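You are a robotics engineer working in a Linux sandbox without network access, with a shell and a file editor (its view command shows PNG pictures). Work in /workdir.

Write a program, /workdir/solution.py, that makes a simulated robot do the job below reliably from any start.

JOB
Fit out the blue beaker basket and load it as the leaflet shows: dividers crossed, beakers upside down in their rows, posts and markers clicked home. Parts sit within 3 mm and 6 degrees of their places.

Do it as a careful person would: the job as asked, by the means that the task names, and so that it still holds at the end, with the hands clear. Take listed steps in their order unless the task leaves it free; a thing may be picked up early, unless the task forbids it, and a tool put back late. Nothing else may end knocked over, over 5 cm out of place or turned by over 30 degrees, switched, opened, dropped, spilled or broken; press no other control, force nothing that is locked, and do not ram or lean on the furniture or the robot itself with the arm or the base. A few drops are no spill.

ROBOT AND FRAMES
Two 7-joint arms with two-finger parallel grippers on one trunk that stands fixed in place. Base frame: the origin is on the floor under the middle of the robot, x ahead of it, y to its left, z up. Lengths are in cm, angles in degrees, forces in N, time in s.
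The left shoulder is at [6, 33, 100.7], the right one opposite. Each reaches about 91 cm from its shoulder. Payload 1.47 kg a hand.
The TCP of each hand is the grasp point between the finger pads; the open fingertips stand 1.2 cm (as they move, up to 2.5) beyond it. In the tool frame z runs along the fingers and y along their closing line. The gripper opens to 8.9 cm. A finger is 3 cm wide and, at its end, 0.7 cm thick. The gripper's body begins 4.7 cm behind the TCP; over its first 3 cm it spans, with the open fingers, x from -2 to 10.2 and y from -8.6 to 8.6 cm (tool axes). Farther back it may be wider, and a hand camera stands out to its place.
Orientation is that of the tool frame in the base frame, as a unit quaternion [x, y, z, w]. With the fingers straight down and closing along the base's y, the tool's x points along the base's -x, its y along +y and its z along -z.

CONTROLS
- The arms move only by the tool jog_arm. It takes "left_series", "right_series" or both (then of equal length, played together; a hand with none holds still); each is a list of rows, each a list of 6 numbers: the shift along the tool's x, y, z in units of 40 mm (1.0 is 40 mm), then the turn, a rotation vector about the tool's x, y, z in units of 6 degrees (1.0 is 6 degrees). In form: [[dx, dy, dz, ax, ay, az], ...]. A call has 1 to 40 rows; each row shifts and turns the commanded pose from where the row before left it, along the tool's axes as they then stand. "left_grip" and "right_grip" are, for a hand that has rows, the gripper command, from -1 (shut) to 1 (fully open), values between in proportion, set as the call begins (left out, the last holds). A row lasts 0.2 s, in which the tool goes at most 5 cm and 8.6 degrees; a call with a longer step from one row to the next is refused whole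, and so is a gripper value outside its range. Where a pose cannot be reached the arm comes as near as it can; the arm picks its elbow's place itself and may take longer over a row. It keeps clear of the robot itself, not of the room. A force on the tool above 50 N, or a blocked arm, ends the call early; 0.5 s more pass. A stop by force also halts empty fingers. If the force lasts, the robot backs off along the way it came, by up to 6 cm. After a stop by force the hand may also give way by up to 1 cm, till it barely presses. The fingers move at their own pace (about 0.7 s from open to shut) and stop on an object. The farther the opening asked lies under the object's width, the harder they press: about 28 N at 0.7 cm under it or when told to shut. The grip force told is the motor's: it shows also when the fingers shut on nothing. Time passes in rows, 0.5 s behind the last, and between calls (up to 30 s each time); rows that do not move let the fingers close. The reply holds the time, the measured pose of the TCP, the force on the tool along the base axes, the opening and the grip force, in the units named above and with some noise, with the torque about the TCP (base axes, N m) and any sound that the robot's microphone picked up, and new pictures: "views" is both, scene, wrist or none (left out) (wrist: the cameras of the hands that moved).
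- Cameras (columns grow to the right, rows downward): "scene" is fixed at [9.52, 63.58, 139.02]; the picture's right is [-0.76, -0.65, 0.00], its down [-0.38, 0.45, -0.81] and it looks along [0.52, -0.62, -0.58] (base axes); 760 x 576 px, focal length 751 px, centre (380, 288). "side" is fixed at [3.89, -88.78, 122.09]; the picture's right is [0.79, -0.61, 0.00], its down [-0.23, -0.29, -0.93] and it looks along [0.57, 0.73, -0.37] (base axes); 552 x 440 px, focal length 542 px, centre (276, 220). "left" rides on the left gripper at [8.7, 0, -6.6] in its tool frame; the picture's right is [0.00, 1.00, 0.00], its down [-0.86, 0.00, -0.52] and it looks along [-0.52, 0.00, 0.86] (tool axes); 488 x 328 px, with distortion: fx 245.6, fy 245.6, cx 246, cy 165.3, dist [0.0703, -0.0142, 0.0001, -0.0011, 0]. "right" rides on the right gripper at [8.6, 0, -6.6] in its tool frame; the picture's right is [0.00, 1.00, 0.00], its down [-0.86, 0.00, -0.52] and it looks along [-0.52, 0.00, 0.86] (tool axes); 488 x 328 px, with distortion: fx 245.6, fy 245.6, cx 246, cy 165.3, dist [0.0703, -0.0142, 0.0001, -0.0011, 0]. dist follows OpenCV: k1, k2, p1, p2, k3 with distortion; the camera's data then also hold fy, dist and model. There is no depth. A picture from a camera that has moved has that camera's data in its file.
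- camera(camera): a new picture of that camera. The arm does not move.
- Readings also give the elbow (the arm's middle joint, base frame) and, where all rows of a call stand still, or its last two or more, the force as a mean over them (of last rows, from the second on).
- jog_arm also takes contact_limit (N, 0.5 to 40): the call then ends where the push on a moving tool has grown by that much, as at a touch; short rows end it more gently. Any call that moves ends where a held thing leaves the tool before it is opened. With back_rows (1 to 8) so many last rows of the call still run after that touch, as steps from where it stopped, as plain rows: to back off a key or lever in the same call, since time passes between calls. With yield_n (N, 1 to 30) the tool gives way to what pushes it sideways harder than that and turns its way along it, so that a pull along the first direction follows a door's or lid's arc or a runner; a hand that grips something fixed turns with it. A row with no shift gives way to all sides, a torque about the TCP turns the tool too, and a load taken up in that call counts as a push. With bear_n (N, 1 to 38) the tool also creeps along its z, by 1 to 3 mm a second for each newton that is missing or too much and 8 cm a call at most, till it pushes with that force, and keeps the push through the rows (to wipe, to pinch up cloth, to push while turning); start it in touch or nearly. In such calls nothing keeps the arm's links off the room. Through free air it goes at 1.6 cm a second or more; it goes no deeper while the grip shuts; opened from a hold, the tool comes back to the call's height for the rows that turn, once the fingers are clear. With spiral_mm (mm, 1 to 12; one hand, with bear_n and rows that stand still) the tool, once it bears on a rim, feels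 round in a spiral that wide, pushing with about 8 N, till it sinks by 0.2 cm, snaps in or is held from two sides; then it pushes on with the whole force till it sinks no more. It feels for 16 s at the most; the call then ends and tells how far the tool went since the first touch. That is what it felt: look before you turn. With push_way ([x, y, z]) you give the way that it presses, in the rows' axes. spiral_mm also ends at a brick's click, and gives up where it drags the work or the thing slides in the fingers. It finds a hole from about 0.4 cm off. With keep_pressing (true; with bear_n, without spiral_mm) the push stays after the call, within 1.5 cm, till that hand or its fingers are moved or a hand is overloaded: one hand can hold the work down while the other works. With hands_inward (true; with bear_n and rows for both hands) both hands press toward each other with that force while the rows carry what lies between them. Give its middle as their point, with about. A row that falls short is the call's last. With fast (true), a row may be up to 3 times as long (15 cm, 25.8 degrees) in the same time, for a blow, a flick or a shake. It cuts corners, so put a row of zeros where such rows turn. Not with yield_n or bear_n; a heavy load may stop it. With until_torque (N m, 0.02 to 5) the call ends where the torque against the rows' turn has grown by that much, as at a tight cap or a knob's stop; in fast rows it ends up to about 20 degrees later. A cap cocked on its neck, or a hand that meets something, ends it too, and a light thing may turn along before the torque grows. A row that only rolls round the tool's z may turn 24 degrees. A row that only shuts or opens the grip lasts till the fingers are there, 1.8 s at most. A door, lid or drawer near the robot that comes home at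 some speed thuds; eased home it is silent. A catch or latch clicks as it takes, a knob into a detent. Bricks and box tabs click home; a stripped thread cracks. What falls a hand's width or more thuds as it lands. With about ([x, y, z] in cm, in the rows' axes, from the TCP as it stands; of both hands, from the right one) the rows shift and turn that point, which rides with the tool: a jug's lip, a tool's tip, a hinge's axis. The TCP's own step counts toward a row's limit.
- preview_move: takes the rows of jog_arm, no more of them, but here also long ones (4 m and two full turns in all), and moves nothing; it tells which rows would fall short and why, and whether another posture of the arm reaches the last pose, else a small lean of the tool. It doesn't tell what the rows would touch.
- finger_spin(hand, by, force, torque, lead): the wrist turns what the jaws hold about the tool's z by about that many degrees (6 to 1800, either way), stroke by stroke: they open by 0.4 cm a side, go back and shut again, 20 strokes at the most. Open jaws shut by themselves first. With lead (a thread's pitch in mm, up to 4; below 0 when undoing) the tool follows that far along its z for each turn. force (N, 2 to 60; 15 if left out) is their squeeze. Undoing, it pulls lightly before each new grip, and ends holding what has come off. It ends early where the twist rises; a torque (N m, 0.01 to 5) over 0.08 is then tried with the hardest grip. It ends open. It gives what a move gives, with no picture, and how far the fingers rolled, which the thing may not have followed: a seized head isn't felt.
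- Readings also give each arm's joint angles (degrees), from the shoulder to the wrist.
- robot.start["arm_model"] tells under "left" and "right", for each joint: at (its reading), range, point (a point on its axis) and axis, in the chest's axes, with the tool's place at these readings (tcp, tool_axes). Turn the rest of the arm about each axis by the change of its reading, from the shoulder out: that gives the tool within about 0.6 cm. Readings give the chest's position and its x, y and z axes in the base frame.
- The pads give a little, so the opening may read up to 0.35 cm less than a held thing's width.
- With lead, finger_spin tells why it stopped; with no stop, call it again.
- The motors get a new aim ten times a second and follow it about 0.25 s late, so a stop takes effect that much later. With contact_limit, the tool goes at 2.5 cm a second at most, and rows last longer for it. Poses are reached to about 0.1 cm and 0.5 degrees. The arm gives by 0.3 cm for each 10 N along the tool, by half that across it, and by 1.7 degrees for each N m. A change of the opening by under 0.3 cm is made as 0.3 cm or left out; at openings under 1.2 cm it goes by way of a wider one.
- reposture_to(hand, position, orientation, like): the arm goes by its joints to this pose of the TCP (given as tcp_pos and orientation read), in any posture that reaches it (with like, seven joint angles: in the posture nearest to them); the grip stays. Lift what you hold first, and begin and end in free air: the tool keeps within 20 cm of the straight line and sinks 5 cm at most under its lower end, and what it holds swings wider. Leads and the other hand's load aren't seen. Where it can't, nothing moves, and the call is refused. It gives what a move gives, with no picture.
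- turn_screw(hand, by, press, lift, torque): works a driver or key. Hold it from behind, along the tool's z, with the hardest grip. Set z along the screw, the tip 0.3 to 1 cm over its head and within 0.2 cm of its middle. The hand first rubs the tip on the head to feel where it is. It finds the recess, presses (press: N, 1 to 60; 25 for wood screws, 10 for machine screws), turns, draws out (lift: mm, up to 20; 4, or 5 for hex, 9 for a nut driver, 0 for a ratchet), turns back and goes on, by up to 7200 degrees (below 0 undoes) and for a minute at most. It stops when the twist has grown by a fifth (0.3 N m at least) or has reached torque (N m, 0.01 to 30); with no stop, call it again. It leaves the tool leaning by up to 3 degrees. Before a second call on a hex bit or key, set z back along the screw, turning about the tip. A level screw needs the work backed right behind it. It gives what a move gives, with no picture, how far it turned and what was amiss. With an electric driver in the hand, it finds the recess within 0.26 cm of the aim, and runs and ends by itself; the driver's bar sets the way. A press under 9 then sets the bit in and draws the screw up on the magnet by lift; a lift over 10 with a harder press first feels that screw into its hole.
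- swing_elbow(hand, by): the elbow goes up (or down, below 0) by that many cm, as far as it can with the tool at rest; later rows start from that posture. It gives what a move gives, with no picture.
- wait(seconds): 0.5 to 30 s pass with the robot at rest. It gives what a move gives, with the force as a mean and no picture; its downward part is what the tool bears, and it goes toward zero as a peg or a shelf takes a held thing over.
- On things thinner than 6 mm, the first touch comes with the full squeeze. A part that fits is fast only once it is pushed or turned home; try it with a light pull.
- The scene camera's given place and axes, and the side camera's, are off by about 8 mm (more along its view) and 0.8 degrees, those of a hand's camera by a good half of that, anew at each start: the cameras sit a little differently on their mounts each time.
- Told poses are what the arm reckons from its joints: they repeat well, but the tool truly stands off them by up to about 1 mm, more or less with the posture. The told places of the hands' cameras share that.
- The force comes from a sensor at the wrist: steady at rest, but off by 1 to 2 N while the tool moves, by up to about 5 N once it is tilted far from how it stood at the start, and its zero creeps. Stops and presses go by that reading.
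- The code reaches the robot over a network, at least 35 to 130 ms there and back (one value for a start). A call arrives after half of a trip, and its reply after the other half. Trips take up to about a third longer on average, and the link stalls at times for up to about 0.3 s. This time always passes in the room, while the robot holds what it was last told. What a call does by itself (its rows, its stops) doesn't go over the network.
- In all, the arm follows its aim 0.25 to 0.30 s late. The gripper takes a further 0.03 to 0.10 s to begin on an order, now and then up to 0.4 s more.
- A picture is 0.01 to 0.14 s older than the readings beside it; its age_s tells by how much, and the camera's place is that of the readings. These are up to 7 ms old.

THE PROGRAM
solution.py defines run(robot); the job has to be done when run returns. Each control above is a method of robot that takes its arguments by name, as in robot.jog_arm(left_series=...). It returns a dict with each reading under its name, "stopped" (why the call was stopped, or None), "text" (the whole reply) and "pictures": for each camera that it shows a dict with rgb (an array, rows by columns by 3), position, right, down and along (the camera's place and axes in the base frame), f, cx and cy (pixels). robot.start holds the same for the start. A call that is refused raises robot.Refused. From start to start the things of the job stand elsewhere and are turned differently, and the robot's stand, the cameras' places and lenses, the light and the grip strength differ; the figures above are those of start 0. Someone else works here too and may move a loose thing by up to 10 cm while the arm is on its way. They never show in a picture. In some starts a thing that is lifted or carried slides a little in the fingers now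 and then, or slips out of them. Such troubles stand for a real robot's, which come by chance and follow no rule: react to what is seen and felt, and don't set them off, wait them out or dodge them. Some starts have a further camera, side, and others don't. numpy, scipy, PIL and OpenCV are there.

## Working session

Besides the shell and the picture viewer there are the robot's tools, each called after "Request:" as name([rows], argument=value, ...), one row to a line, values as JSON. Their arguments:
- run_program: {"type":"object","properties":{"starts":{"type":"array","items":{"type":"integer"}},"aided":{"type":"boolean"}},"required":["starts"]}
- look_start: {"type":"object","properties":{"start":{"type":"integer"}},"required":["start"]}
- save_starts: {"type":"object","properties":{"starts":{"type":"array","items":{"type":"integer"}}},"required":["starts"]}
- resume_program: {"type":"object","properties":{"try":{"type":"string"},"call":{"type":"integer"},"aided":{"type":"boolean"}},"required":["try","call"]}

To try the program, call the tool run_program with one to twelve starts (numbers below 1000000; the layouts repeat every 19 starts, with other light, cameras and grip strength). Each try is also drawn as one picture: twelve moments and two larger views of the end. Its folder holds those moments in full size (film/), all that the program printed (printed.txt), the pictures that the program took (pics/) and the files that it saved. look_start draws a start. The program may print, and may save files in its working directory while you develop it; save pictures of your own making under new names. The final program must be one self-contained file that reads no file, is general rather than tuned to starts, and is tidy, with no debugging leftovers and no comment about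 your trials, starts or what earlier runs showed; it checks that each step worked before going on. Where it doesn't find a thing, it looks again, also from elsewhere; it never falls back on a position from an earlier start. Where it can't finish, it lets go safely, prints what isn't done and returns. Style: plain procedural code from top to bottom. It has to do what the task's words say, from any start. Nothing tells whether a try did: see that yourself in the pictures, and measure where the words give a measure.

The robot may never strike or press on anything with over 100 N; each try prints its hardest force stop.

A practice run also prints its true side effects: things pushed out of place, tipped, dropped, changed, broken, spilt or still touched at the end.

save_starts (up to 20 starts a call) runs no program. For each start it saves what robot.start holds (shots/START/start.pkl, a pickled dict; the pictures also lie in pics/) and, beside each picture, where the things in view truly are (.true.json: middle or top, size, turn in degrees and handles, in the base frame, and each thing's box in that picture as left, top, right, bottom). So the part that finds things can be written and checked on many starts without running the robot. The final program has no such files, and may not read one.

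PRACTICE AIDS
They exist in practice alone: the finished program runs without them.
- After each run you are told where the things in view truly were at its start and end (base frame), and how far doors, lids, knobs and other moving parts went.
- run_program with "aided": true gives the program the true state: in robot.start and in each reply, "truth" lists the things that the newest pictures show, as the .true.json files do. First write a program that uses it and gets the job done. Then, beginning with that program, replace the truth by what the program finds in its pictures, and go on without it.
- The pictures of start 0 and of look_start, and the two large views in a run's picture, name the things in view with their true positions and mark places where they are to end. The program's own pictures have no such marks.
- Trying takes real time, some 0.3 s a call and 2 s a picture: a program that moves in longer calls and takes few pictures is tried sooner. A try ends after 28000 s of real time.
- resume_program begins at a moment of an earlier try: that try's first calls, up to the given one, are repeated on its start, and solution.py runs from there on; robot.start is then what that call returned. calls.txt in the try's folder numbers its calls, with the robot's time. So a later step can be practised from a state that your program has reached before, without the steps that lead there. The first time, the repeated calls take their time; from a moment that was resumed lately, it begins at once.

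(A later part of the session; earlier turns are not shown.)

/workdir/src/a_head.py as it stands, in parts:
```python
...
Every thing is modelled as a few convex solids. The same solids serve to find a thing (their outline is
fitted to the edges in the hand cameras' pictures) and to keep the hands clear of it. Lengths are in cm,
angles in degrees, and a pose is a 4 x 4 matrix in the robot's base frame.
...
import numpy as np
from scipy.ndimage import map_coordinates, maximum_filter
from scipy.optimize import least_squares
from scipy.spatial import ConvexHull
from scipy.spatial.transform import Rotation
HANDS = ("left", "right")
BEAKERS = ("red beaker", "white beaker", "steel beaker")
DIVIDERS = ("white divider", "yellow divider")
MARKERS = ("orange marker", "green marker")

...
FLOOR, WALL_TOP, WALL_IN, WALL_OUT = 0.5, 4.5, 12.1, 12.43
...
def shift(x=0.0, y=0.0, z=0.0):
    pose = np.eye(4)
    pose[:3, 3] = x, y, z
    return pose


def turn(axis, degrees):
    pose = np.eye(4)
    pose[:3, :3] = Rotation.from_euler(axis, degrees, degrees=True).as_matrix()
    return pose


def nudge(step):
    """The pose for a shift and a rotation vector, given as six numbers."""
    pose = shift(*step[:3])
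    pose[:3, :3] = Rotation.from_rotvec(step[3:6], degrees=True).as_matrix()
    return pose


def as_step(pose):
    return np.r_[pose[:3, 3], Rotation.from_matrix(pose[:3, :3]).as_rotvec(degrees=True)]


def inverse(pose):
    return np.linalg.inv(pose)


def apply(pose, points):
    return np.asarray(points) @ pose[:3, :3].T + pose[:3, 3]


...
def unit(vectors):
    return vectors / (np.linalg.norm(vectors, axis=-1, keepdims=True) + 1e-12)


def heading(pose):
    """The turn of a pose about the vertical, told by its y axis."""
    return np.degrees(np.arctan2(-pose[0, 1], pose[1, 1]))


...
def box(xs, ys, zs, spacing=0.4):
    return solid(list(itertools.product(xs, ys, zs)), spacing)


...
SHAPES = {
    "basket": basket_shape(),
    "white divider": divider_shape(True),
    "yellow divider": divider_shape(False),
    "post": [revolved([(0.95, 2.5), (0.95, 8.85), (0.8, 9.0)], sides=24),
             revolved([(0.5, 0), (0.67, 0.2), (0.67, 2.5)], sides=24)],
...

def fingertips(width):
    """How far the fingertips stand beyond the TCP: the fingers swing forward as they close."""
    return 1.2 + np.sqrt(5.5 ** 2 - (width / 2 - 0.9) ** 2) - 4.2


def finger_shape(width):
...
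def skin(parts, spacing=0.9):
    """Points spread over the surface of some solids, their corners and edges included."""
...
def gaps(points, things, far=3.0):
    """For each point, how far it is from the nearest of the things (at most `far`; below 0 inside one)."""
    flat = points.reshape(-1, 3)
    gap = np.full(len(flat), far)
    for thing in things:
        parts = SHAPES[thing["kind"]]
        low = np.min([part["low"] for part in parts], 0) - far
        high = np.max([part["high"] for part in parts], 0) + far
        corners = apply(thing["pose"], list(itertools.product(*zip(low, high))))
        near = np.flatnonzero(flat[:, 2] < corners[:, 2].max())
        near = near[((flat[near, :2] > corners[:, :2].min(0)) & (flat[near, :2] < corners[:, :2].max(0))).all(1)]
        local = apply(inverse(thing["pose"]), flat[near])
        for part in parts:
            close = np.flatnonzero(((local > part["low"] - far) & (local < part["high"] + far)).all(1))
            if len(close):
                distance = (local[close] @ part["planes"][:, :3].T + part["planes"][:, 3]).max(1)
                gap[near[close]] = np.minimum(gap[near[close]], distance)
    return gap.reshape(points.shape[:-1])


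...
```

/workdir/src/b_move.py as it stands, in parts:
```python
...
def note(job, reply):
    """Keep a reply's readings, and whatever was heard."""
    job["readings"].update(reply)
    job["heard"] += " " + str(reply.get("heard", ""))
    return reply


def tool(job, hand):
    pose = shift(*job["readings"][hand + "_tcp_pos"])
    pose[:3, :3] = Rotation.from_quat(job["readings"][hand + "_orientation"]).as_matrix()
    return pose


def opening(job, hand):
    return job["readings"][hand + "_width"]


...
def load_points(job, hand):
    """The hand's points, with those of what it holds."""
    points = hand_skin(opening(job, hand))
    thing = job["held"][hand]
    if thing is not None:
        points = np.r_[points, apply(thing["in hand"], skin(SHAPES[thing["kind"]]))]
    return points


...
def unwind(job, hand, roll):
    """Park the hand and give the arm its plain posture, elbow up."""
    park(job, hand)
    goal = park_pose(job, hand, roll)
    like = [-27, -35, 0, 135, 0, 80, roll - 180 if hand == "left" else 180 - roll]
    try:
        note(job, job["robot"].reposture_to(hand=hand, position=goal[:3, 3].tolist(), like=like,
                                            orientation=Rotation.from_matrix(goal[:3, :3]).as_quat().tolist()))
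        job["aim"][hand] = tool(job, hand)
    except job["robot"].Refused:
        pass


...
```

View /workdir/v/a.png

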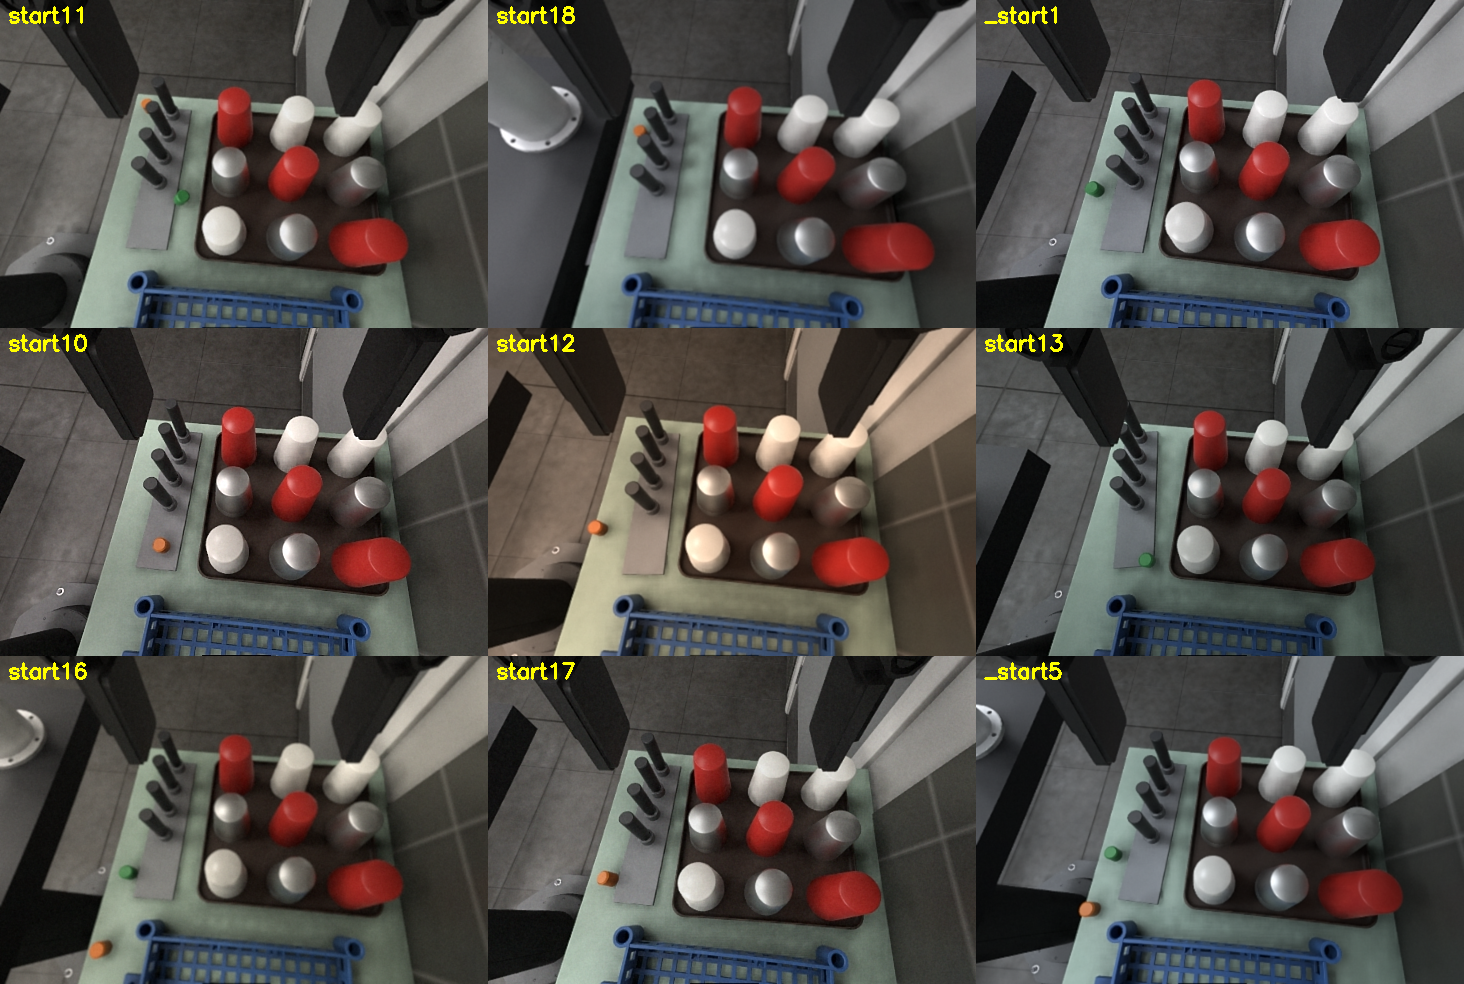

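```bash
cd /workdir && python - <<'EOF'
s=open('src/a_head.py').read()
s=s.replace('''        parts = SHAPES[thing["kind"]]
''','''        parts = thing["shape"]
''')
s=s.replace('''def fingertips(width):''','''def new_thing(kind, pose, shape=None):
    return {"kind": kind, "pose": pose, "shape": shape or SHAPES[kind]}


def middle(thing):
    """The middle of a thing, in its own frame."""
    return (np.min([part["low"] for part in thing["shape"]], 0) + np.max([part["high"] for part in thing["shape"]], 0)) / 2


def fingertips(width):''')
s=s.replace("from scipy.ndimage import map_coordinates, maximum_filter\nfrom scipy.optimize import least_squares\n","")
open('src/a_head.py','w').write(s)
s=open('src/b_move.py').read()
s=s.replace('skin(SHAPES[thing["kind"]])','skin(thing["shape"])')
open('src/b_move.py','w').write(s)
EOF
cat > src/c_see.py <<'EOF'


# ---------------------------------------------------------------- pictures

# Pictures are balanced so that the table has this colour. A kind's colours are a box in the space of
# log(red / green), log(blue / green) and log(brightness).
TABLE_RGB = (150.0, 170.0, 155.0)
COLOURS = {
    "basket": ((-1.0, 0.25, 3.0), (-0.2, 0.9, 5.2)),
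    "red beaker": ((0.75, -0.2, 3.3), (2.0, 0.25, 5.2)),
    "white beaker": ((-0.06, -0.12, 4.85), (0.15, 0.05, 6.0)),
    "steel beaker": ((-0.2, -0.1, 3.6), (0.3, 0.25, 5.6)),
    "white divider": ((-0.08, -0.35, 4.5), (0.15, 0.05, 6.0)),
    "yellow divider": ((0.05, -2.2, 3.6), (0.45, -0.7, 5.4)),
    "post": ((-0.12, -0.1, 3.0), (0.1, 0.12, 4.4)),
    "orange marker": ((0.45, -1.3, 4.0), (1.1, -0.4, 5.3)),
    "green marker": ((-1.5, -0.8, 3.6), (-0.5, -0.25, 5.1)),
    "table": ((-0.22, -0.16, 4.3), (-0.09, -0.03, 5.6)),
    "leaflet": ((-0.05, -0.2, 4.8), (0.15, 0.02, 6.0)),
}
SCENERY = ("table", "wall")


def told_pose(shot):
    pose = shift(*shot["position"])
    pose[:3, :3] = Rotation.from_matrix(np.array([shot["right"], shot["down"], shot["along"]]).T).as_matrix()
    return pose


def new_picture(job, camera, shot):
    picture = {"camera": camera, "raw": cv2.GaussianBlur(shot["rgb"].astype(np.float32), (0, 0), 0.6),
               "focal": np.array([shot["f"], shot.get("fy", shot["f"])]), "centre": np.array([shot["cx"], shot["cy"]]),
               "dist": shot.get("dist", np.zeros(5)), "pose": told_pose(shot), "own": []}
    if camera in HANDS:
        picture["tool"] = tool(job, camera)
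        picture["own"] = [new_thing("fingers", picture["tool"], finger_shape(opening(job, camera)))]
    develop(job, picture)
    return picture


def develop(job, picture):
    """Apply what is known of a picture's camera: its colour balance and its place on the hand."""
    picture["rgb"] = picture["raw"] * np.float32(job["balance"].get(picture["camera"], 1.0))
    if "tool" in picture:
        picture["pose"] = picture["tool"] @ job["mount"][picture["camera"]]


def snap(job, camera):
    reply = note(job, job["robot"].camera(camera=camera))
    return new_picture(job, camera, reply["pictures"][camera])


def flatten(points):
    """Points in a camera's frame, projected onto the plane at distance 1."""
    return points[..., :2] / np.where(points[..., 2:] > 1, points[..., 2:], 1e-3)


def colours(picture, flat, image="rgb"):
    """The colours at some projected points; NaN outside the picture."""
    k1, k2, p1, p2, k3 = picture["dist"]
    x, y = np.clip(flat.reshape(-1, 2), -1.3, 1.3).T
    r = x * x + y * y
    swell = 1 + r * (k1 + r * (k2 + r * k3))
    bent = np.c_[x * swell + 2 * p1 * x * y + p2 * (r + 2 * x * x), y * swell + p1 * (r + 2 * y * y) + 2 * p2 * x * y]
    pixels = np.zeros((len(x) // 1000 + 1, 1000, 2), np.float32)
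    pixels.reshape(-1, 2)[:len(x)] = bent * picture["focal"] + picture["centre"]
    found = cv2.remap(picture[image], pixels, None, cv2.INTER_LINEAR, borderValue=(np.nan,) * 3)
    return found.reshape(-1, 3)[:len(x)].reshape(flat.shape[:-1] + (3,))


def colours_at(picture, points, image="rgb"):
    return colours(picture, flatten(apply(inverse(picture["pose"]), points)), image)


def tint(rgb):
    red, green, blue = np.moveaxis(np.log(rgb + 10), -1, 0)
    return np.stack([red - green, blue - green, np.log(rgb.mean(-1) + 10)], -1)


def likeness(kind, rgb):
    """From 0 to 1, how well some colours suit a kind of thing."""
    low, high = COLOURS[kind]
    tints = tint(rgb)
    excess = np.maximum(np.maximum(low - tints, tints - high), 0) / (0.07, 0.07, 0.2)
    return np.nan_to_num(1 / (1 + (excess ** 2).sum(-1)))


def contrast(first, second):
    """From 0 to 1, how clearly two colours differ; a change of hue counts for more than a shadow."""
    step = (((tint(first) - tint(second)) * (2.0, 2.0, 1.0)) ** 2).sum(-1)
    return np.nan_to_num(step / (step + 0.04))


def hidden(points, picture, things, owners=None):
    """Which points are covered by the camera's own fingers or by things. A solid doesn't cover what it owns."""
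    covered = np.zeros(len(points), bool)
    eye = picture["pose"][:3, 3]
    for thing in things + picture["own"]:
        if thing["kind"] in SCENERY:
            continue
        margin = 0.2 if thing["kind"] == "fingers" else 0.08
        to_local = inverse(thing["pose"])
        local, local_eye = apply(to_local, points), apply(to_local, eye)
        sight = unit(local - local_eye)
        for part in thing["shape"]:
            to_centre = (part["low"] + part["high"]) / 2 - local_eye
            radius = np.linalg.norm(part["high"] - part["low"]) / 2 + margin
            near = ~covered & (to_centre @ to_centre - (sight @ to_centre) ** 2 < radius ** 2)
            near = np.flatnonzero(near if owners is None else near & (owners != id(part)))
            if len(near):
                at_point = local[near] @ part["planes"][:, :3].T + part["planes"][:, 3] - margin
                at_eye = part["planes"][:, :3] @ local_eye + part["planes"][:, 3] - margin
                crossing = at_point / (at_point - at_eye + 1e-12)
                enters = np.where(at_point > 0, np.where(at_eye > 0, np.inf, crossing), 0).max(1)
                leaves = np.where((at_point <= 0) & (at_eye > 0), crossing, 1).min(1)
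                covered[near] = enters < leaves
    return covered


def silhouettes(edges, eyes):
    """Which edge samples lie on a solid's outline from which eye, and the outward normal there."""
    point, _, first, second = np.moveaxis(edges, 1, 0)
    facing_first = eyes @ first.T - (point * first).sum(1)
    facing_second = eyes @ second.T - (point * second).sum(1)
    eye, sample = np.nonzero(facing_first * facing_second < 0)
    outward = (np.abs(facing_second[eye, sample, None]) * first[sample]
               + np.abs(facing_first[eye, sample, None]) * second[sample])
    return eye, sample, unit(outward)


def outline(thing, picture, things):
    """The visible samples of a thing's outline: points, tangents and outward normals, in the base frame."""
    edges = np.concatenate([part["edges"] for part in thing["shape"]])
    owners = np.concatenate([np.full(len(part["edges"]), id(part)) for part in thing["shape"]])
    _, sample, outward = silhouettes(edges, apply(inverse(thing["pose"]), picture["pose"][:3, 3])[None])
    points = apply(thing["pose"], edges[sample, 0])
    seen = np.isfinite(colours_at(picture, points)[:, 0])
    seen[seen] = ~hidden(points[seen], picture, [other for other in things if other is not thing])
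    seen[seen] = ~hidden(points[seen], {**picture, "own": []}, [thing], owners[sample][seen])
    axes = thing["pose"][:3, :3].T
    return points[seen], edges[sample[seen], 1] @ axes, outward[seen] @ axes


def measure(thing, picture, things, reach):
    """Find the edge near each sample of a thing's outline. Gives the samples' points, their outward normals scaled
    to pixels per cm, how many pixels outward the edge lies, and how good an edge it is."""
    points, tangents, outward = outline(thing, picture, things)
    local = apply(inverse(picture["pose"]), points)
    flat, focal = flatten(local), picture["focal"][0]
    normal = (outward @ picture["pose"][:3, :3])[:, :2]
    scale = focal / (local[:, 2] * np.linalg.norm(normal, axis=1))
    along = flatten(local + 0.1 * tangents @ picture["pose"][:3, :3]) - flat
    steps = np.arange(-reach - 2, reach + 2.1, 0.5)
    line = flat[:, None] + unit(normal)[:, None] * steps[:, None] / focal
    profile = np.mean([colours(picture, line + k * along[:, None]) for k in (-1, 0, 1)], 0)
    slope = np.nan_to_num(np.linalg.norm(profile[:, 4:] - profile[:, :-4], axis=2))
    before, peak, after = slope[:, 1:-3], slope[:, 2:-2], slope[:, 3:-1]
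    inner, outer = profile[:, :-8], profile[:, 8:]
    good = (peak > before) * (peak >= after) * likeness(thing["kind"], inner) * contrast(inner, outer) * peak / (peak + 5)
    offsets = steps[4:-4] + 0.25 * (after - before) / np.maximum(2 * peak - before - after, 1e-6)
    best = np.arange(len(points)), (good / (1 + (steps[4:-4] / reach) ** 2 * 3)).argmax(1)
    return points, outward * scale[:, None], np.clip(offsets[best], -reach, reach), good[best]


def solve(rows, offsets, weights, spread, drift, width):
    """A robust least-squares step for some parameters, each held to its first value by its spread."""
    free = spread > 0
    rows, stiffness = rows[:, free], 1 / spread[free] ** 2
    step = np.zeros(free.sum())
    for _ in range(6):
        trust = weights / (1 + ((offsets - rows @ step) / width) ** 2) ** 2
        step = np.linalg.solve((rows.T * trust) @ rows + np.diag(stiffness),
                               (rows.T * trust) @ offsets - stiffness * drift[free])
    whole = np.zeros(len(spread))
    whole[free] = step
    return whole


def leverage(frame, points, normals):
    """How the outline's offsets change with a shift and a turn (in degrees) along a frame's axes."""
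    normals = normals @ frame[:3, :3]
    return np.c_[normals, np.radians(np.cross(apply(inverse(frame), points), normals))]


def fit(job, thing, pictures, spread, reaches=(5, 3, 2, 2), frame=None):
    """Move a thing until its outline lies on the pictures' edges. `spread` tells how far it may be expected to shift
    and turn along the axes of `frame` (the base's axes at its middle, if left out). Gives the quality of the match."""
    frame = shift(*apply(thing["pose"], middle(thing))) if frame is None else frame
    first, drift = thing["pose"], np.zeros(6)
    for reach in reaches:
        points, normals, offsets, good = map(np.concatenate, zip(*[measure(thing, p, job["things"], reach) for p in pictures]))
        drift += solve(leverage(frame, points, normals), offsets, good, np.array(spread, float), drift, 0.45 * reach)
        thing["pose"] = frame @ nudge(drift) @ inverse(frame) @ first
    return quality(job, thing, pictures)


def quality(job, thing, pictures):
    """The share of a thing's visible outline that lies on a good edge."""
    _, _, offsets, good = map(np.concatenate, zip(*[measure(thing, p, job["things"], 2) for p in pictures]))
    return float((np.minimum(good / 0.5, 1) / (1 + (offsets / 1.2) ** 4)).sum() / (len(good) + 8))


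def calibrate(job, basket, pictures):
    """Fit the basket and the hand cameras' places on their mounts together."""
    spread = np.r_[1, 1, 1, 0.05, 0.05, 2, [0.4, 0.4, 0.4, 0.5, 0.5, 0.5] * 2]
    drift = np.zeros(18)
    for reach in (4, 3, 2, 2, 2):
        rows, offsets, weights = [], [], []
        for picture in pictures:
            points, normals, offset, good = measure(basket, picture, [], reach)
            row = np.zeros((len(points), 18))
            at = 6 + 6 * HANDS.index(picture["camera"])
            row[:, :6], row[:, at:at + 6] = leverage(basket["pose"], points, normals), -leverage(picture["pose"], points, normals)
            rows, offsets, weights = rows + [row], offsets + [offset], weights + [0.1 * good]
        step = solve(*map(np.concatenate, (rows, offsets, weights)), spread, drift, 0.45 * reach)
        drift += step
        basket["pose"] = basket["pose"] @ nudge(step[:6])
        for k, hand in enumerate(HANDS):
            job["mount"][hand] = job["mount"][hand] @ nudge(step[6 + 6 * k:12 + 6 * k])
        for picture in pictures:
            develop(job, picture)


def evidence(kind, poses, pictures, things, probe):
    """For each of many poses, how well the pictures show such a thing there: its colour `probe` cm inside
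    the outline, and another colour as far outside."""
    parts = SHAPES[kind][-12:]
    edges = np.concatenate([part["edges"] for part in parts])
    edges = edges[np.random.default_rng(0).permutation(len(edges))[:300]]
    total, views = np.zeros(len(poses)), np.zeros(len(poses))
    centres = poses[:, :3, :3] @ middle(new_thing(kind, None)) + poses[:, :3, 3]
    for picture in pictures:
        seen = np.isfinite(colours_at(picture, centres)[:, 0])
        seen[seen] = ~hidden(centres[seen], picture, things)
        seen = np.flatnonzero(seen)
        for chunk in np.array_split(seen, len(seen) // 3000 + 1) if len(seen) else ():
            local = inverse(picture["pose"]) @ poses[chunk]
            eye, sample, outward = silhouettes(edges, -np.einsum("nij,ni->nj", local[:, :3, :3], local[:, :3, 3]))
            sparse = sample < len(edges) * 40 * len(chunk) / len(sample)
            eye, sample, outward = eye[sparse], sample[sparse], outward[sparse]
            inner, outer = (colours(picture, flatten(np.einsum("nij,nj->ni", local[eye, :3, :3], edges[sample, 0] + k * outward)
                                                     + local[eye, :3, 3])) for k in (-probe, probe))
            value = likeness(kind, inner) * contrast(inner, outer)
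            shown = np.bincount(eye, np.isfinite(inner[:, 0]), len(chunk)) / np.maximum(np.bincount(eye, None, len(chunk)), 1)
            total[chunk] += np.bincount(eye, value, len(chunk)) / np.maximum(np.bincount(eye, None, len(chunk)), 1)
            views[chunk] += shown
    return total / (views + 0.5)


def spread_out(poses, shifts, turns=(0,)):
    """Each pose at each of some level shifts, and turned about the vertical by each of some angles."""
    grid = np.array([turn("z", angle) for angle in turns])[None, :] @ np.asarray(poses)[:, None]
    grid[:, :, :3, 3] = np.asarray(poses)[:, None, :3, 3]
    grid = np.repeat(grid.reshape(-1, 1, 4, 4), len(shifts), 1)
    grid[:, :, :2, 3] += shifts
    return grid.reshape(-1, 4, 4)


def square(half, step):
    line = np.arange(-half, half + step / 2, step)
    return np.array(list(itertools.product(line, line)))
EOF
cat > dev/off.py <<'EOF'
import sys,glob,pickle,time,os
os.chdir('/workdir')
for f in ('a_head','b_move','c_see')+(('d_find',) if os.path.exists('src/d_find.py') else ()): exec(compile(open(f'src/{f}.py').read(),f'src/{f}.py','exec'))
np.set_printoptions(suppress=True,linewidth=200,precision=2)
RUNS=sorted(glob.glob('runs/00[56]_*'))
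def load(d):
    s,l=pickle.load(open(d+'/log.pkl','rb'))
    job={'readings':dict(s),'things':[],'held':{h:None for h in HANDS},'balance':{},'heard':'','start':s}
    job['mount']={h:inverse(tool(job,h))@told_pose(s['pictures'][h]) for h in HANDS}
    job['shoulder']={h:np.array(s["chest position"]) + s["arm_model"][h]["point"][1] for h in HANDS}
    job['first']=[new_picture(job,c,p) for c,p in s['pictures'].items()]
    pics=[]
    for n,k,r in l:
        job['readings'].update(r)
        for c,p in (r.get('pictures') or {}).items():
            pics.append(new_picture(job,c,p)); pics[-1]['truth']=r.get('truth')
    return job,pics,s['truth']
def true_things(truth):
    out=[]
    for t in truth:
        k={'beaker basket':'basket','stacking post':'post'}.get(t['name'],t['name'])
        p=shift(t['centre'][0],t['centre'][1],t['foot_top_z'][0])@turn('z',t['yaw']+(90 if k=='basket' else 0))
        if k=='basket': p=p@shift(.35)
        out.append(new_thing(k,p))
    return out
def px(picture,X):
    flat=flatten(apply(inverse(picture['pose']),X)); k1,k2,p1,p2,k3=picture['dist']; x,y=flat.T; r=x*x+y*y; g=1+r*(k1+r*(k2+r*k3))
    return np.c_[x*g+2*p1*x*y+p2*(r+2*x*x),y*g+p1*(r+2*y*y)+2*p2*x*y]*picture['focal']+picture['centre']
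def overlay(picture,things,allthings=None,S=2,meas=True):
    im=cv2.resize(np.clip(picture['rgb'],0,255).astype(np.uint8),None,fx=S,fy=S,interpolation=cv2.INTER_CUBIC)
    for t in things:
        if t['kind']=='wall': continue
        if t['kind']=='fingers':
            P=outline(t,{**picture,'own':[]},[])[0]; g=np.ones(len(P)); off=0*g
        else: P,N,off,g=measure(t,picture,allthings or things,2)
        for (u,v),o,q in zip((px(picture,P)+.5)*S-.5,off,g):
            cv2.circle(im,(int(round(u)),int(round(v))),0 if S<3 else 1,(0,255,0) if q>.25 and abs(o)<1 else (255,255,0) if q>.25 else (255,0,255),-1)
    return im
def show(ims,cols,name='v/a.png',rot=True):
    ims=[np.ascontiguousarray(i[::-1,::-1,::-1] if rot else i[:,:,::-1]) for i in ims]
    while len(ims)%cols: ims.append(np.zeros_like(ims[0]))
    cv2.imwrite(name,np.vstack([np.hstack(ims[k:k+cols]) for k in range(0,len(ims),cols)]))
EOF
cat > dev/t1.py <<'EOF'
exec(open('dev/off.py').read())
for d in RUNS:
    job,pics,truth=load(d); T=true_things(truth); b=T[0]; b0=b['pose'].copy(); job['things']=[b]
    cal=[pics[i] for i in (0,1,2,5,6,7)]
    X=apply(b0,[(x,y,0) for x in (-19,-18,-17) for y in np.arange(-12,12,1.)])
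    for h in HANDS: job['balance'][h]=TABLE_RGB/np.nanmedian(np.concatenate([colours_at(p,X,'raw') for p in cal if p['camera']==h]),0)
    for p in pics: develop(job,p)
    m0=dict(job['mount']); t=time.time()
    calibrate(job,b,cal)
    print(d[9:],'%.1fs'%(time.time()-t),as_step(inverse(b0)@b['pose']),*[as_step(inverse(m0[h])@job['mount'][h]) for h in HANDS],np.array([quality(job,b,[p]) for p in cal]))
EOF
python dev/t1.py
```

```text
start11 0.4s [-0.01  0.02 -0.19 -0.01  0.    0.2 ] [-0.31 -0.03 -0.09 -0.66 -0.31  0.07] [-0.04  0.03  0.35 -0.53  0.15  0.2 ] [0.9  0.89 0.83 0.91 0.89 0.87]
start18 0.4s [ 0.03 -0.02 -0.14 -0.    0.   -0.31] [-0.1   0.25  0.33 -0.14  0.22  0.27] [-0.37 -0.16 -0.08  0.09 -0.39 -0.42] [0.91 0.9  0.84 0.88 0.88 0.79]
start1 0.4s [ 0.06  0.07  0.03 -0.    0.   -0.04] [ 0.06  0.08  1.21 -0.43 -0.12 -0.03] [ 0.14  0.05 -0.06 -0.27 -0.16 -0.05] [0.25 0.28 0.39 0.93 0.89 0.86]
start10 0.4s [-0.05  0.13 -0.22  0.01  0.01  0.03] [ 0.2  -0.17  0.11 -0.16  0.49 -0.24] [-0.13 -0.27  0.13 -0.03  0.06 -0.07] [0.92 0.9  0.75 0.92 0.91 0.88]
start12 0.4s [ 0.    0.06  0.05  0.    0.01 -0.15] [-0.1   0.18  0.08  0.31 -0.7  -0.27] [ 0.34  0.   -0.24 -0.2  -0.01  0.  ] [0.9  0.89 0.74 0.86 0.87 0.86]
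start13 0.4s [-0.05  0.02 -0.19  0.01  0.01  0.01] [-0.15 -0.   -0.92 -0.22 -0.2  -0.29] [-0.26 -0.28  0.61 -0.29  0.14 -0.3 ] [0.92 0.88 0.83 0.91 0.9  0.88]
start16 0.4s [-0.05  0.01 -0.13 -0.01  0.01  0.03] [ 0.3  -0.45 -0.91 -0.24 -0.45  0.35] [-0.21 -0.32 -0.18 -0.33  0.15 -0.22] [0.91 0.89 0.8  0.89 0.87 0.81]
start17 0.4s [ 0.02 -0.16 -0.11  0.    0.    0.08] [-0.6  -0.19 -0.39 -0.46  0.12 -0.4 ] [-0.36 -0.22 -0.03  0.    0.12 -0.01] [0.41 0.38 0.44 0.91 0.89 0.9 ]
start5 0.4s [ 0.    0.01 -0.14 -0.   -0.   -0.23] [ 0.04 -0.15 -0.24  0.26  0.41 -0.17] [-0.35  0.17  0.68  0.11 -0.21  0.16] [0.9  0.89 0.8  0.91 0.9  0.85]
start6 0.4s [-0.07  0.    0.13  0.    0.   -0.02] [-0.22 -0.2   0.33 -0.09 -0.1   0.05] [ 0.11 -0.09  0.4   0.44 -0.13 -0.37] [0.42 0.45 0.51 0.89 0.87 0.82]
```

```bash
cd /workdir && python - <<'EOF'
s=open('src/c_see.py').read()
a=s.index('def calibrate('); b=s.index('def evidence(')
s=s[:a]+s[b:]
a=s.index('def spread_out(')
s=s[:a]+'''def around(pose, half, step, turns=(0,), rises=(0,)):
    """Poses on a level grid about a pose, each turned about the vertical and raised in several ways."""
    line = np.arange(-round(half / step), round(half / step) + 1) * step
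    shifts = np.array(list(itertools.product(line, line, rises)))
    poses = np.tile([turn("z", angle) @ pose for angle in turns], (len(shifts), 1, 1, 1))
    poses[:, :, :3, 3] = (pose[:3, 3] + shifts)[:, None]
    return poses.reshape(-1, 4, 4)


def climb(kind, pose, pictures, things, step, turning=0.0, rising=0.0):
    """Better a pose from a grid of that step, on ever finer grids. Gives the pose and its evidence."""
    while True:
        step, turning, rising = step / 2, turning / 2, rising / 2
        poses = around(pose, 2 * step, step, np.unique((-turning, 0, turning)), np.unique((-rising, 0, rising)))
        score = evidence(kind, poses, pictures, things, max(0.8 * step, 0.2))
        pose = poses[score.argmax()]
        if step < 0.25:
            return pose, score.max()
'''
open('src/c_see.py','w').write(s)
s=open('src/a_head.py').read()
s=s.replace("from scipy.spatial import ConvexHull","from scipy.optimize import least_squares\nfrom scipy.spatial import ConvexHull")
open('src/a_head.py','w').write(s)
EOF
cat > src/d_find.py <<'EOF'


# ---------------------------------------------------------------- finding things

def rough_basket(pictures):
    """Where the basket stands, to about a centimetre, anywhere in front of the robot; or None."""
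    poses = around(shift(55, 0, 74), 30, 2.0, range(-20, 21, 10), (-4, -2, 0, 2, 4))
    poses = poses[np.max([likeness("basket", colours_at(p, poses[:, :3, 3] + (0, 0, 0.5)).astype(float)) for p in pictures], 0) >= 0]
    score = evidence("basket", poses, pictures, [], 1.0)
    pose, score = climb("basket", poses[score.argmax()], pictures, [], 2.0, 10, 2.0)
    return pose, score


def basket_in(job, picture, guess):
    """The basket as one picture alone shows it, and the quality of that match."""
    poses = around(guess, 3, 0.75, range(-6, 7, 3), (-1, 0, 1))
    pose, _ = climb("basket", poses[evidence("basket", poses, [picture], [], 0.5).argmax()], [picture], [], 0.75, 3, 1.0)
    basket = new_thing("basket", pose)
    return basket, fit({"things": []}, basket, [picture], (1, 1, 1, 1, 1, 2), (4, 3, 2, 2))


def balance_colours(job, basket, pictures):
    """Scale each camera's colours so that the table in front of the basket has its usual colour."""
    strip = apply(basket, list(itertools.product((-19, -18, -17, -16), (-11, -10, -4, -2, 0, 2, 4, 10, 11), (0,))))
    for camera in {picture["camera"] for picture in pictures}:
        seen = np.concatenate([colours_at(p, strip, "raw") for p in pictures if p["camera"] == camera])
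        if np.isfinite(seen[:, 0]).sum() > 8:
            job["balance"][camera] = TABLE_RGB / np.nanmedian(seen, 0)


def calibrate(job, sightings):
    """From the basket as seen in pictures from several sides, find where it truly is and how each hand camera
    sits on its mount."""
    first = shift(*sightings[0][1][:3, 3]) @ turn("z", heading(sightings[0][1]))

    def mismatch(x):
        basket = first @ nudge(np.r_[x[:3], 0, 0, x[3]])
        errors = [x[4:] / np.tile((0.3, 0.3, 0.6, 0.4, 0.4, 0.4), 2)]
        for picture, seen in sightings:
            mount = nudge(x[4:].reshape(2, 6)[HANDS.index(picture["camera"])])
            corrected = picture["pose"] @ mount @ inverse(picture["pose"]) @ seen
            errors.append(as_step(inverse(basket) @ corrected) / (0.06, 0.06, 0.06, 0.2, 0.2, 0.12))
        return np.concatenate(errors)

    x = least_squares(mismatch, np.zeros(16), loss="soft_l1", f_scale=2.0).x
    for hand, step in zip(HANDS, x[4:].reshape(2, 6)):
        job["mount"][hand] = job["mount"][hand] @ nudge(step)
    job["dbg"] = mismatch(x)[12:].reshape(-1, 6) * (0.06, 0.06, 0.06, 0.2, 0.2, 0.12)
    return first @ nudge(np.r_[x[:3], 0, 0, x[3]])
EOF
cat > dev/t1.py <<'EOF'
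exec(open('dev/off.py').read())
for d in RUNS:
    job,pics,truth=load(d); T=true_things(truth); b0=T[0]['pose']; t=time.time()
    g,sc=rough_basket(job['first']); t1=time.time()-t
    cal=[pics[i] for i in (0,1,2,5,6,7)]
    balance_colours(job,g,cal)
    for p in pics: develop(job,p)
    m0=dict(job['mount']); 
    S=[basket_in(job,p,g) for p in cal]
    b=calibrate(job,[(p,s['pose']) for p,(s,q) in zip(cal,S)])
    print(d[9:],'%.1fs %.1fs'%(t1,time.time()-t),as_step(inverse(b0)@g)[[0,1,2,5]],'%.2f'%sc,as_step(inverse(b0)@b)[[0,1,2,5]],*[as_step(inverse(m0[h])@job['mount'][h]) for h in HANDS],np.array([q for s,q in S]))
    print('     res',np.sqrt((job['dbg']**2).mean(0)))
    pickle.dump((job['mount'],job['balance'],b),open('dev/cal_%s.pkl'%d[9:],'wb'))
EOF
python dev/t1.py
```

```text
start11 1.5s 2.2s [ 0.6   2.12 -1.25  0.  ] 0.40 [ 0.29  0.56 -0.88 -0.34] [-0.05  0.09 -0.11 -0.1  -0.03  0.8 ] [-0.27 -0.59 -1.29 -0.25 -0.34  0.31] [0.41 0.34 0.36 0.92 0.47 0.32]
     res [0.84 0.35 0.67 1.16 0.97 0.29]
start18 1.7s 2.3s [ 2.35 -2.92 -1.88  0.62] 0.38 [ 0.13  0.23 -0.62 -0.28] [ 0.56  0.56  0.15  0.5  -0.38  0.28] [-0.08 -0.41  0.29  0.1  -0.55 -0.53] [0.91 0.91 0.83 0.13 0.15 0.1 ]
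     res [0.42 0.17 0.31 0.19 0.22 0.2 ]
start1 1.6s 2.3s [-0.65 -0.38  0.38 -0.63] 0.48 [0.04 0.03 0.24 0.06] [-0.08  0.11  0.87 -0.47  0.   -0.08] [-0.1   0.71 -0.33 -0.48 -0.57 -0.17] [0.88 0.87 0.78 0.93 0.36 0.87]
     res [0.88 0.33 0.49 0.18 0.41 0.04]
start10 1.7s 2.3s [ 1.35 -1.38 -0.75  0.  ] 0.42 [-0.05 -0.05 -0.88 -0.9 ] [ 0.11  0.62 -1.    0.42 -0.33  0.13] [-0.1  -0.49  0.6   0.25 -0.56  0.45] [0.92 0.91 0.38 0.4  0.54 0.33]
     res [0.48 0.86 1.03 1.43 0.79 0.33]
start12 1.6s 2.2s [ 0.35  0.   -0.38  0.62] 0.51 [ 0.08  0.22  0.2  -0.21] [-0.14  0.03 -2.19  0.38 -0.33 -0.02] [ 0.6   0.1  -0.4  -0.15 -0.27  0.02] [0.91 0.89 0.79 0.91 0.32 0.32]
     res [0.66 0.25 0.71 0.22 0.37 0.17]
start13 1.5s 2.1s [ 0.73  0.38 -0.62 -0.63] 0.52 [ 0.01 -0.01  0.09  0.16] [-0.08  0.31 -1.25  0.11 -0.42 -0.46] [-0.21 -0.29  0.37 -0.68  0.04 -0.52] [0.92 0.9  0.51 0.91 0.61 0.88]
     res [0.12 0.1  0.26 0.7  0.87 0.55]
start16 1.4s 2.1s [ 1.85 -2.25 -2.88  0.  ] 0.44 [ 0.46  0.51 -1.33  0.54] [-0.02  0.24 -1.04 -0.24 -0.05 -0.06] [ 0.11 -0.04 -1.63  0.38 -0.39 -0.75] [0.41 0.35 0.43 0.36 0.87 0.33]
     res [0.62 1.26 0.96 1.98 0.78 0.22]
start17 1.6s 2.3s [-0.52 -0.5   0.   -0.62] 0.46 [-0.08 -0.06  0.16 -0.81] [-0.32  0.05 -0.75 -0.31 -0.1   0.35] [ 0.42  0.87  0.05 -0.24 -0.15  0.83] [0.91 0.87 0.79 0.9  0.3  0.9 ]
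     res [0.14 0.16 0.42 0.34 0.28 0.39]
start5 1.5s 2.2s [-0.03 -0.53 -0.12 -1.  ] 0.51 [ 0.07  0.03  0.68 -0.3 ] [-0.09  0.4  -0.95  0.38  0.5  -0.05] [-0.18  0.61 -0.17  0.32 -0.36  0.15] [0.91 0.38 0.81 0.91 0.72 0.85]
     res [0.79 0.35 0.53 0.08 0.2  0.04]
start6 1.6s 2.2s [ 0.52 -0.4  -0.38  0.  ] 0.48 [ 0.14  0.03 -0.09 -0.43] [-0.06 -0.26  0.3  -0.07 -0.72  0.03] [ 0.16  0.35 -0.27  0.27 -0.12  0.05] [0.41 0.9  0.32 0.35 0.5  0.81]
     res [0.69 0.14 1.04 1.19 0.97 0.39]
```

```bash
cd /workdir && python - <<'EOF'
s=open('src/c_see.py').read()
s=s.replace('''def evidence(kind, poses, pictures, things, probe):
    """For each of many poses, how well the pictures show such a thing there: its colour `probe` cm inside
    the outline, and another colour as far outside."""
    parts = SHAPES[kind][-12:]
    edges = np.concatenate([part["edges"] for part in parts])
''','''def evidence(thing, poses, pictures, things, probe):
    """For each of many poses, how well the pictures show the thing there: its colour `probe` cm inside
    the outline, and another colour as far outside."""
    edges = np.concatenate([part["edges"] for part in thing["shape"]])
''')
s=s.replace("middle(new_thing(kind, None))","middle(thing)").replace("value = likeness(kind, inner) * contrast","value = likeness(thing[\"kind\"], inner) * contrast")
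a=s.index('def climb(')
s=s[:a]+'''def peaks(poses, scores, apart, count):
    """The best few of some poses, no two of them closer than `apart`."""
    scores, found = scores.copy(), []
    while len(found) < count and len(scores) and scores.max() > 0:
        found.append(poses[scores.argmax()])
        scores[np.linalg.norm(poses[:, :3, 3] - found[-1][:3, 3], axis=1) < apart] = 0
    return found


def best_pose(thing, poses, pictures, things, probe):
    return poses[evidence(thing, poses, pictures, things, probe).argmax()]
'''
open('src/c_see.py','w').write(s)
s=open('src/d_find.py').read()
a=s.index('def rough_basket('); b=s.index('def balance_colours')
s=s[:a]+'''BASKET_BLOCK = new_thing("basket", None, [box((-WALL_OUT, WALL_OUT), (-WALL_OUT, WALL_OUT), (0, WALL_TOP))])


def rough_basket(pictures):
    """Where the basket stands, to about a centimetre, anywhere in front of the robot."""
    pose = best_pose(BASKET_BLOCK, around(shift(55, 0, 74), 30, 2.0, range(-20, 21, 10), (-3, 0, 3)), pictures, [], 1.5)
    return best_pose(BASKET_BLOCK, around(pose, 3, 0.75, range(-9, 10, 3), range(-3, 4)), pictures, [], 0.9)


def basket_in(picture, guess):
    """The basket's pose as one picture alone shows it, and the quality of that match."""
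    pose = best_pose(BASKET_BLOCK, around(guess, 3.5, 0.5, range(-6, 7, 2), np.arange(-3, 3.1, 0.75)), [picture], [], 0.45)
    poses = around(pose, 1.0, 0.25, (-1.5, 0, 1.5), np.arange(-1.6, 1.7, 0.4))
    scores = evidence(new_thing("basket", pose), poses, [picture], [], 0.2)
    tries = [new_thing("basket", pose) for pose in peaks(poses, scores, 0.9, 4)]
    marks = [fit(basket, [picture], [], (1, 1, 1, 1, 1, 2), (4, 3, 2, 2)) for basket in tries]
    return tries[np.argmax(marks)]["pose"], max(marks)


'''+s[b:]
open('src/d_find.py','w').write(s)
s=open('src/c_see.py').read()
s=s.replace("def fit(job, thing, pictures, spread,","def fit(thing, pictures, things, spread,").replace('job["things"], reach','things, reach').replace("quality(job, thing, pictures)","quality(thing, pictures, things)").replace('job["things"], 2)','things, 2)')
open('src/c_see.py','w').write(s)
EOF
sed -i 's/g,sc=rough_basket/sc=0;g=rough_basket/; s/basket_in(job,p,g)/basket_in(p,g)/; s/s\[.pose.\])/s)/' dev/t1.py; python dev/t1.py
```

```text
start11 1.3s 5.1s [-0.15  0.5  -1.   -3.  ] 0.00 [-0.01  0.02 -0.19  0.08] [-0.31  0.06 -0.09 -0.51 -0.32  0.19] [ 0.01  0.09  0.34 -0.44  0.05  0.26] [0.91 0.89 0.84 0.91 0.9  0.88]
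     res [0.02 0.02 0.02 0.16 0.14 0.03]
start18 1.4s 5.0s [ 1.35  0.2  -1.    0.  ] 0.00 [ 0.03 -0.02 -0.12 -0.39] [-0.    0.31  0.33 -0.03  0.03  0.28] [-0.29 -0.1  -0.1   0.15 -0.52 -0.41] [0.92 0.91 0.86 0.89 0.88 0.8 ]
     res [0.02 0.02 0.04 0.11 0.12 0.05]
start1 1.4s 4.9s [-0.9 -0.5  0.   0. ] 0.00 [-0.01  0.02 -0.17  0.06] [ 0.01 -0.18  1.36 -0.63 -0.04 -0.09] [-0.18  0.54  0.07 -0.4  -0.46 -0.13] [0.89 0.87 0.77 0.93 0.91 0.87]
     res [0.05 0.04 0.02 0.09 0.11 0.03]
start10 1.3s 4.8s [-0.4 -1.5  0.   0. ] 0.00 [-0.09  0.16 -0.2  -0.1 ] [ 0.32 -0.09  0.08 -0.04  0.32 -0.17] [-0.04 -0.27  0.09  0.02 -0.08  0.03] [0.92 0.91 0.86 0.93 0.91 0.89]
     res [0.05 0.03 0.04 0.11 0.1  0.06]
start12 1.3s 4.8s [0.35 0.25 0.   0.  ] 0.00 [-0.    0.07  0.02 -0.14] [-0.14  0.03  0.12  0.07 -0.62 -0.27] [ 0.4   0.05 -0.21 -0.1  -0.1  -0.  ] [0.91 0.89 0.79 0.91 0.89 0.87]
     res [0.04 0.04 0.02 0.09 0.1  0.05]
start13 1.2s 4.7s [-0.4   0.75  0.   -3.  ] 0.00 [-0.06  0.01 -0.16 -0.12] [-0.05  0.09 -0.95 -0.08 -0.36 -0.21] [-0.09 -0.29  0.59 -0.34 -0.18 -0.29] [0.92 0.9  0.84 0.91 0.9  0.88]
     res [0.02 0.03 0.04 0.15 0.14 0.04]
start16 1.3s 5.0s [ 0.85  0.   -1.    0.  ] 0.00 [-0.05  0.06  0.07  0.  ] [ 0.27 -0.29 -1.07 -0.19 -0.36  0.39] [-0.32 -0.12 -0.47 -0.16  0.2  -0.24] [0.91 0.38 0.81 0.89 0.87 0.82]
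     res [1.81 0.64 0.94 0.1  0.18 0.33]
start17 1.4s 5.1s [-0.4  -0.25  0.   -3.  ] 0.00 [-0.08  0.02  0.37 -0.11] [-0.35  0.1  -0.79 -0.41 -0.09 -0.28] [ 0.08  1.07 -0.2   0.09  0.46  0.23] [0.91 0.36 0.79 0.9  0.9  0.9 ]
     res [1.47 0.66 1.33 0.11 0.3  0.14]
start5 1.5s 5.1s [-0.64  0.36  0.   -1.  ] 0.00 [-0.    0.01 -0.1  -0.3 ] [ 0.   -0.13 -0.28  0.25  0.47 -0.07] [-0.29  0.26  0.65  0.23 -0.33  0.19] [0.91 0.89 0.8  0.91 0.9  0.85]
     res [0.02 0.02 0.03 0.12 0.05 0.02]
start6 1.5s 5.2s [-0.35  0.35  1.    0.  ] 0.00 [-0.07  0.01  0.14 -0.17] [-0.16 -0.19  0.31 -0.1  -0.2   0.15] [ 0.11 -0.37  1.    0.51  0.08 -0.07] [0.91 0.9  0.83 0.89 0.86 0.82]
     res [0.02 0.03 0.06 0.1  0.13 0.03]
```

```bash
cd /workdir && cat > dev/t2.py <<'EOF'
exec(open('dev/off.py').read())
job,pics,truth=load('runs/006_start12')
ims=[cv2.resize(np.clip(pics[i]['rgb']*1.3,0,255).astype(np.uint8),None,fx=1.6,fy=1.6,interpolation=cv2.INTER_CUBIC) for i in (2,6,7,3)]
show(ims,2)
EOF
python dev/t2.py
```

```text
(no output)
```

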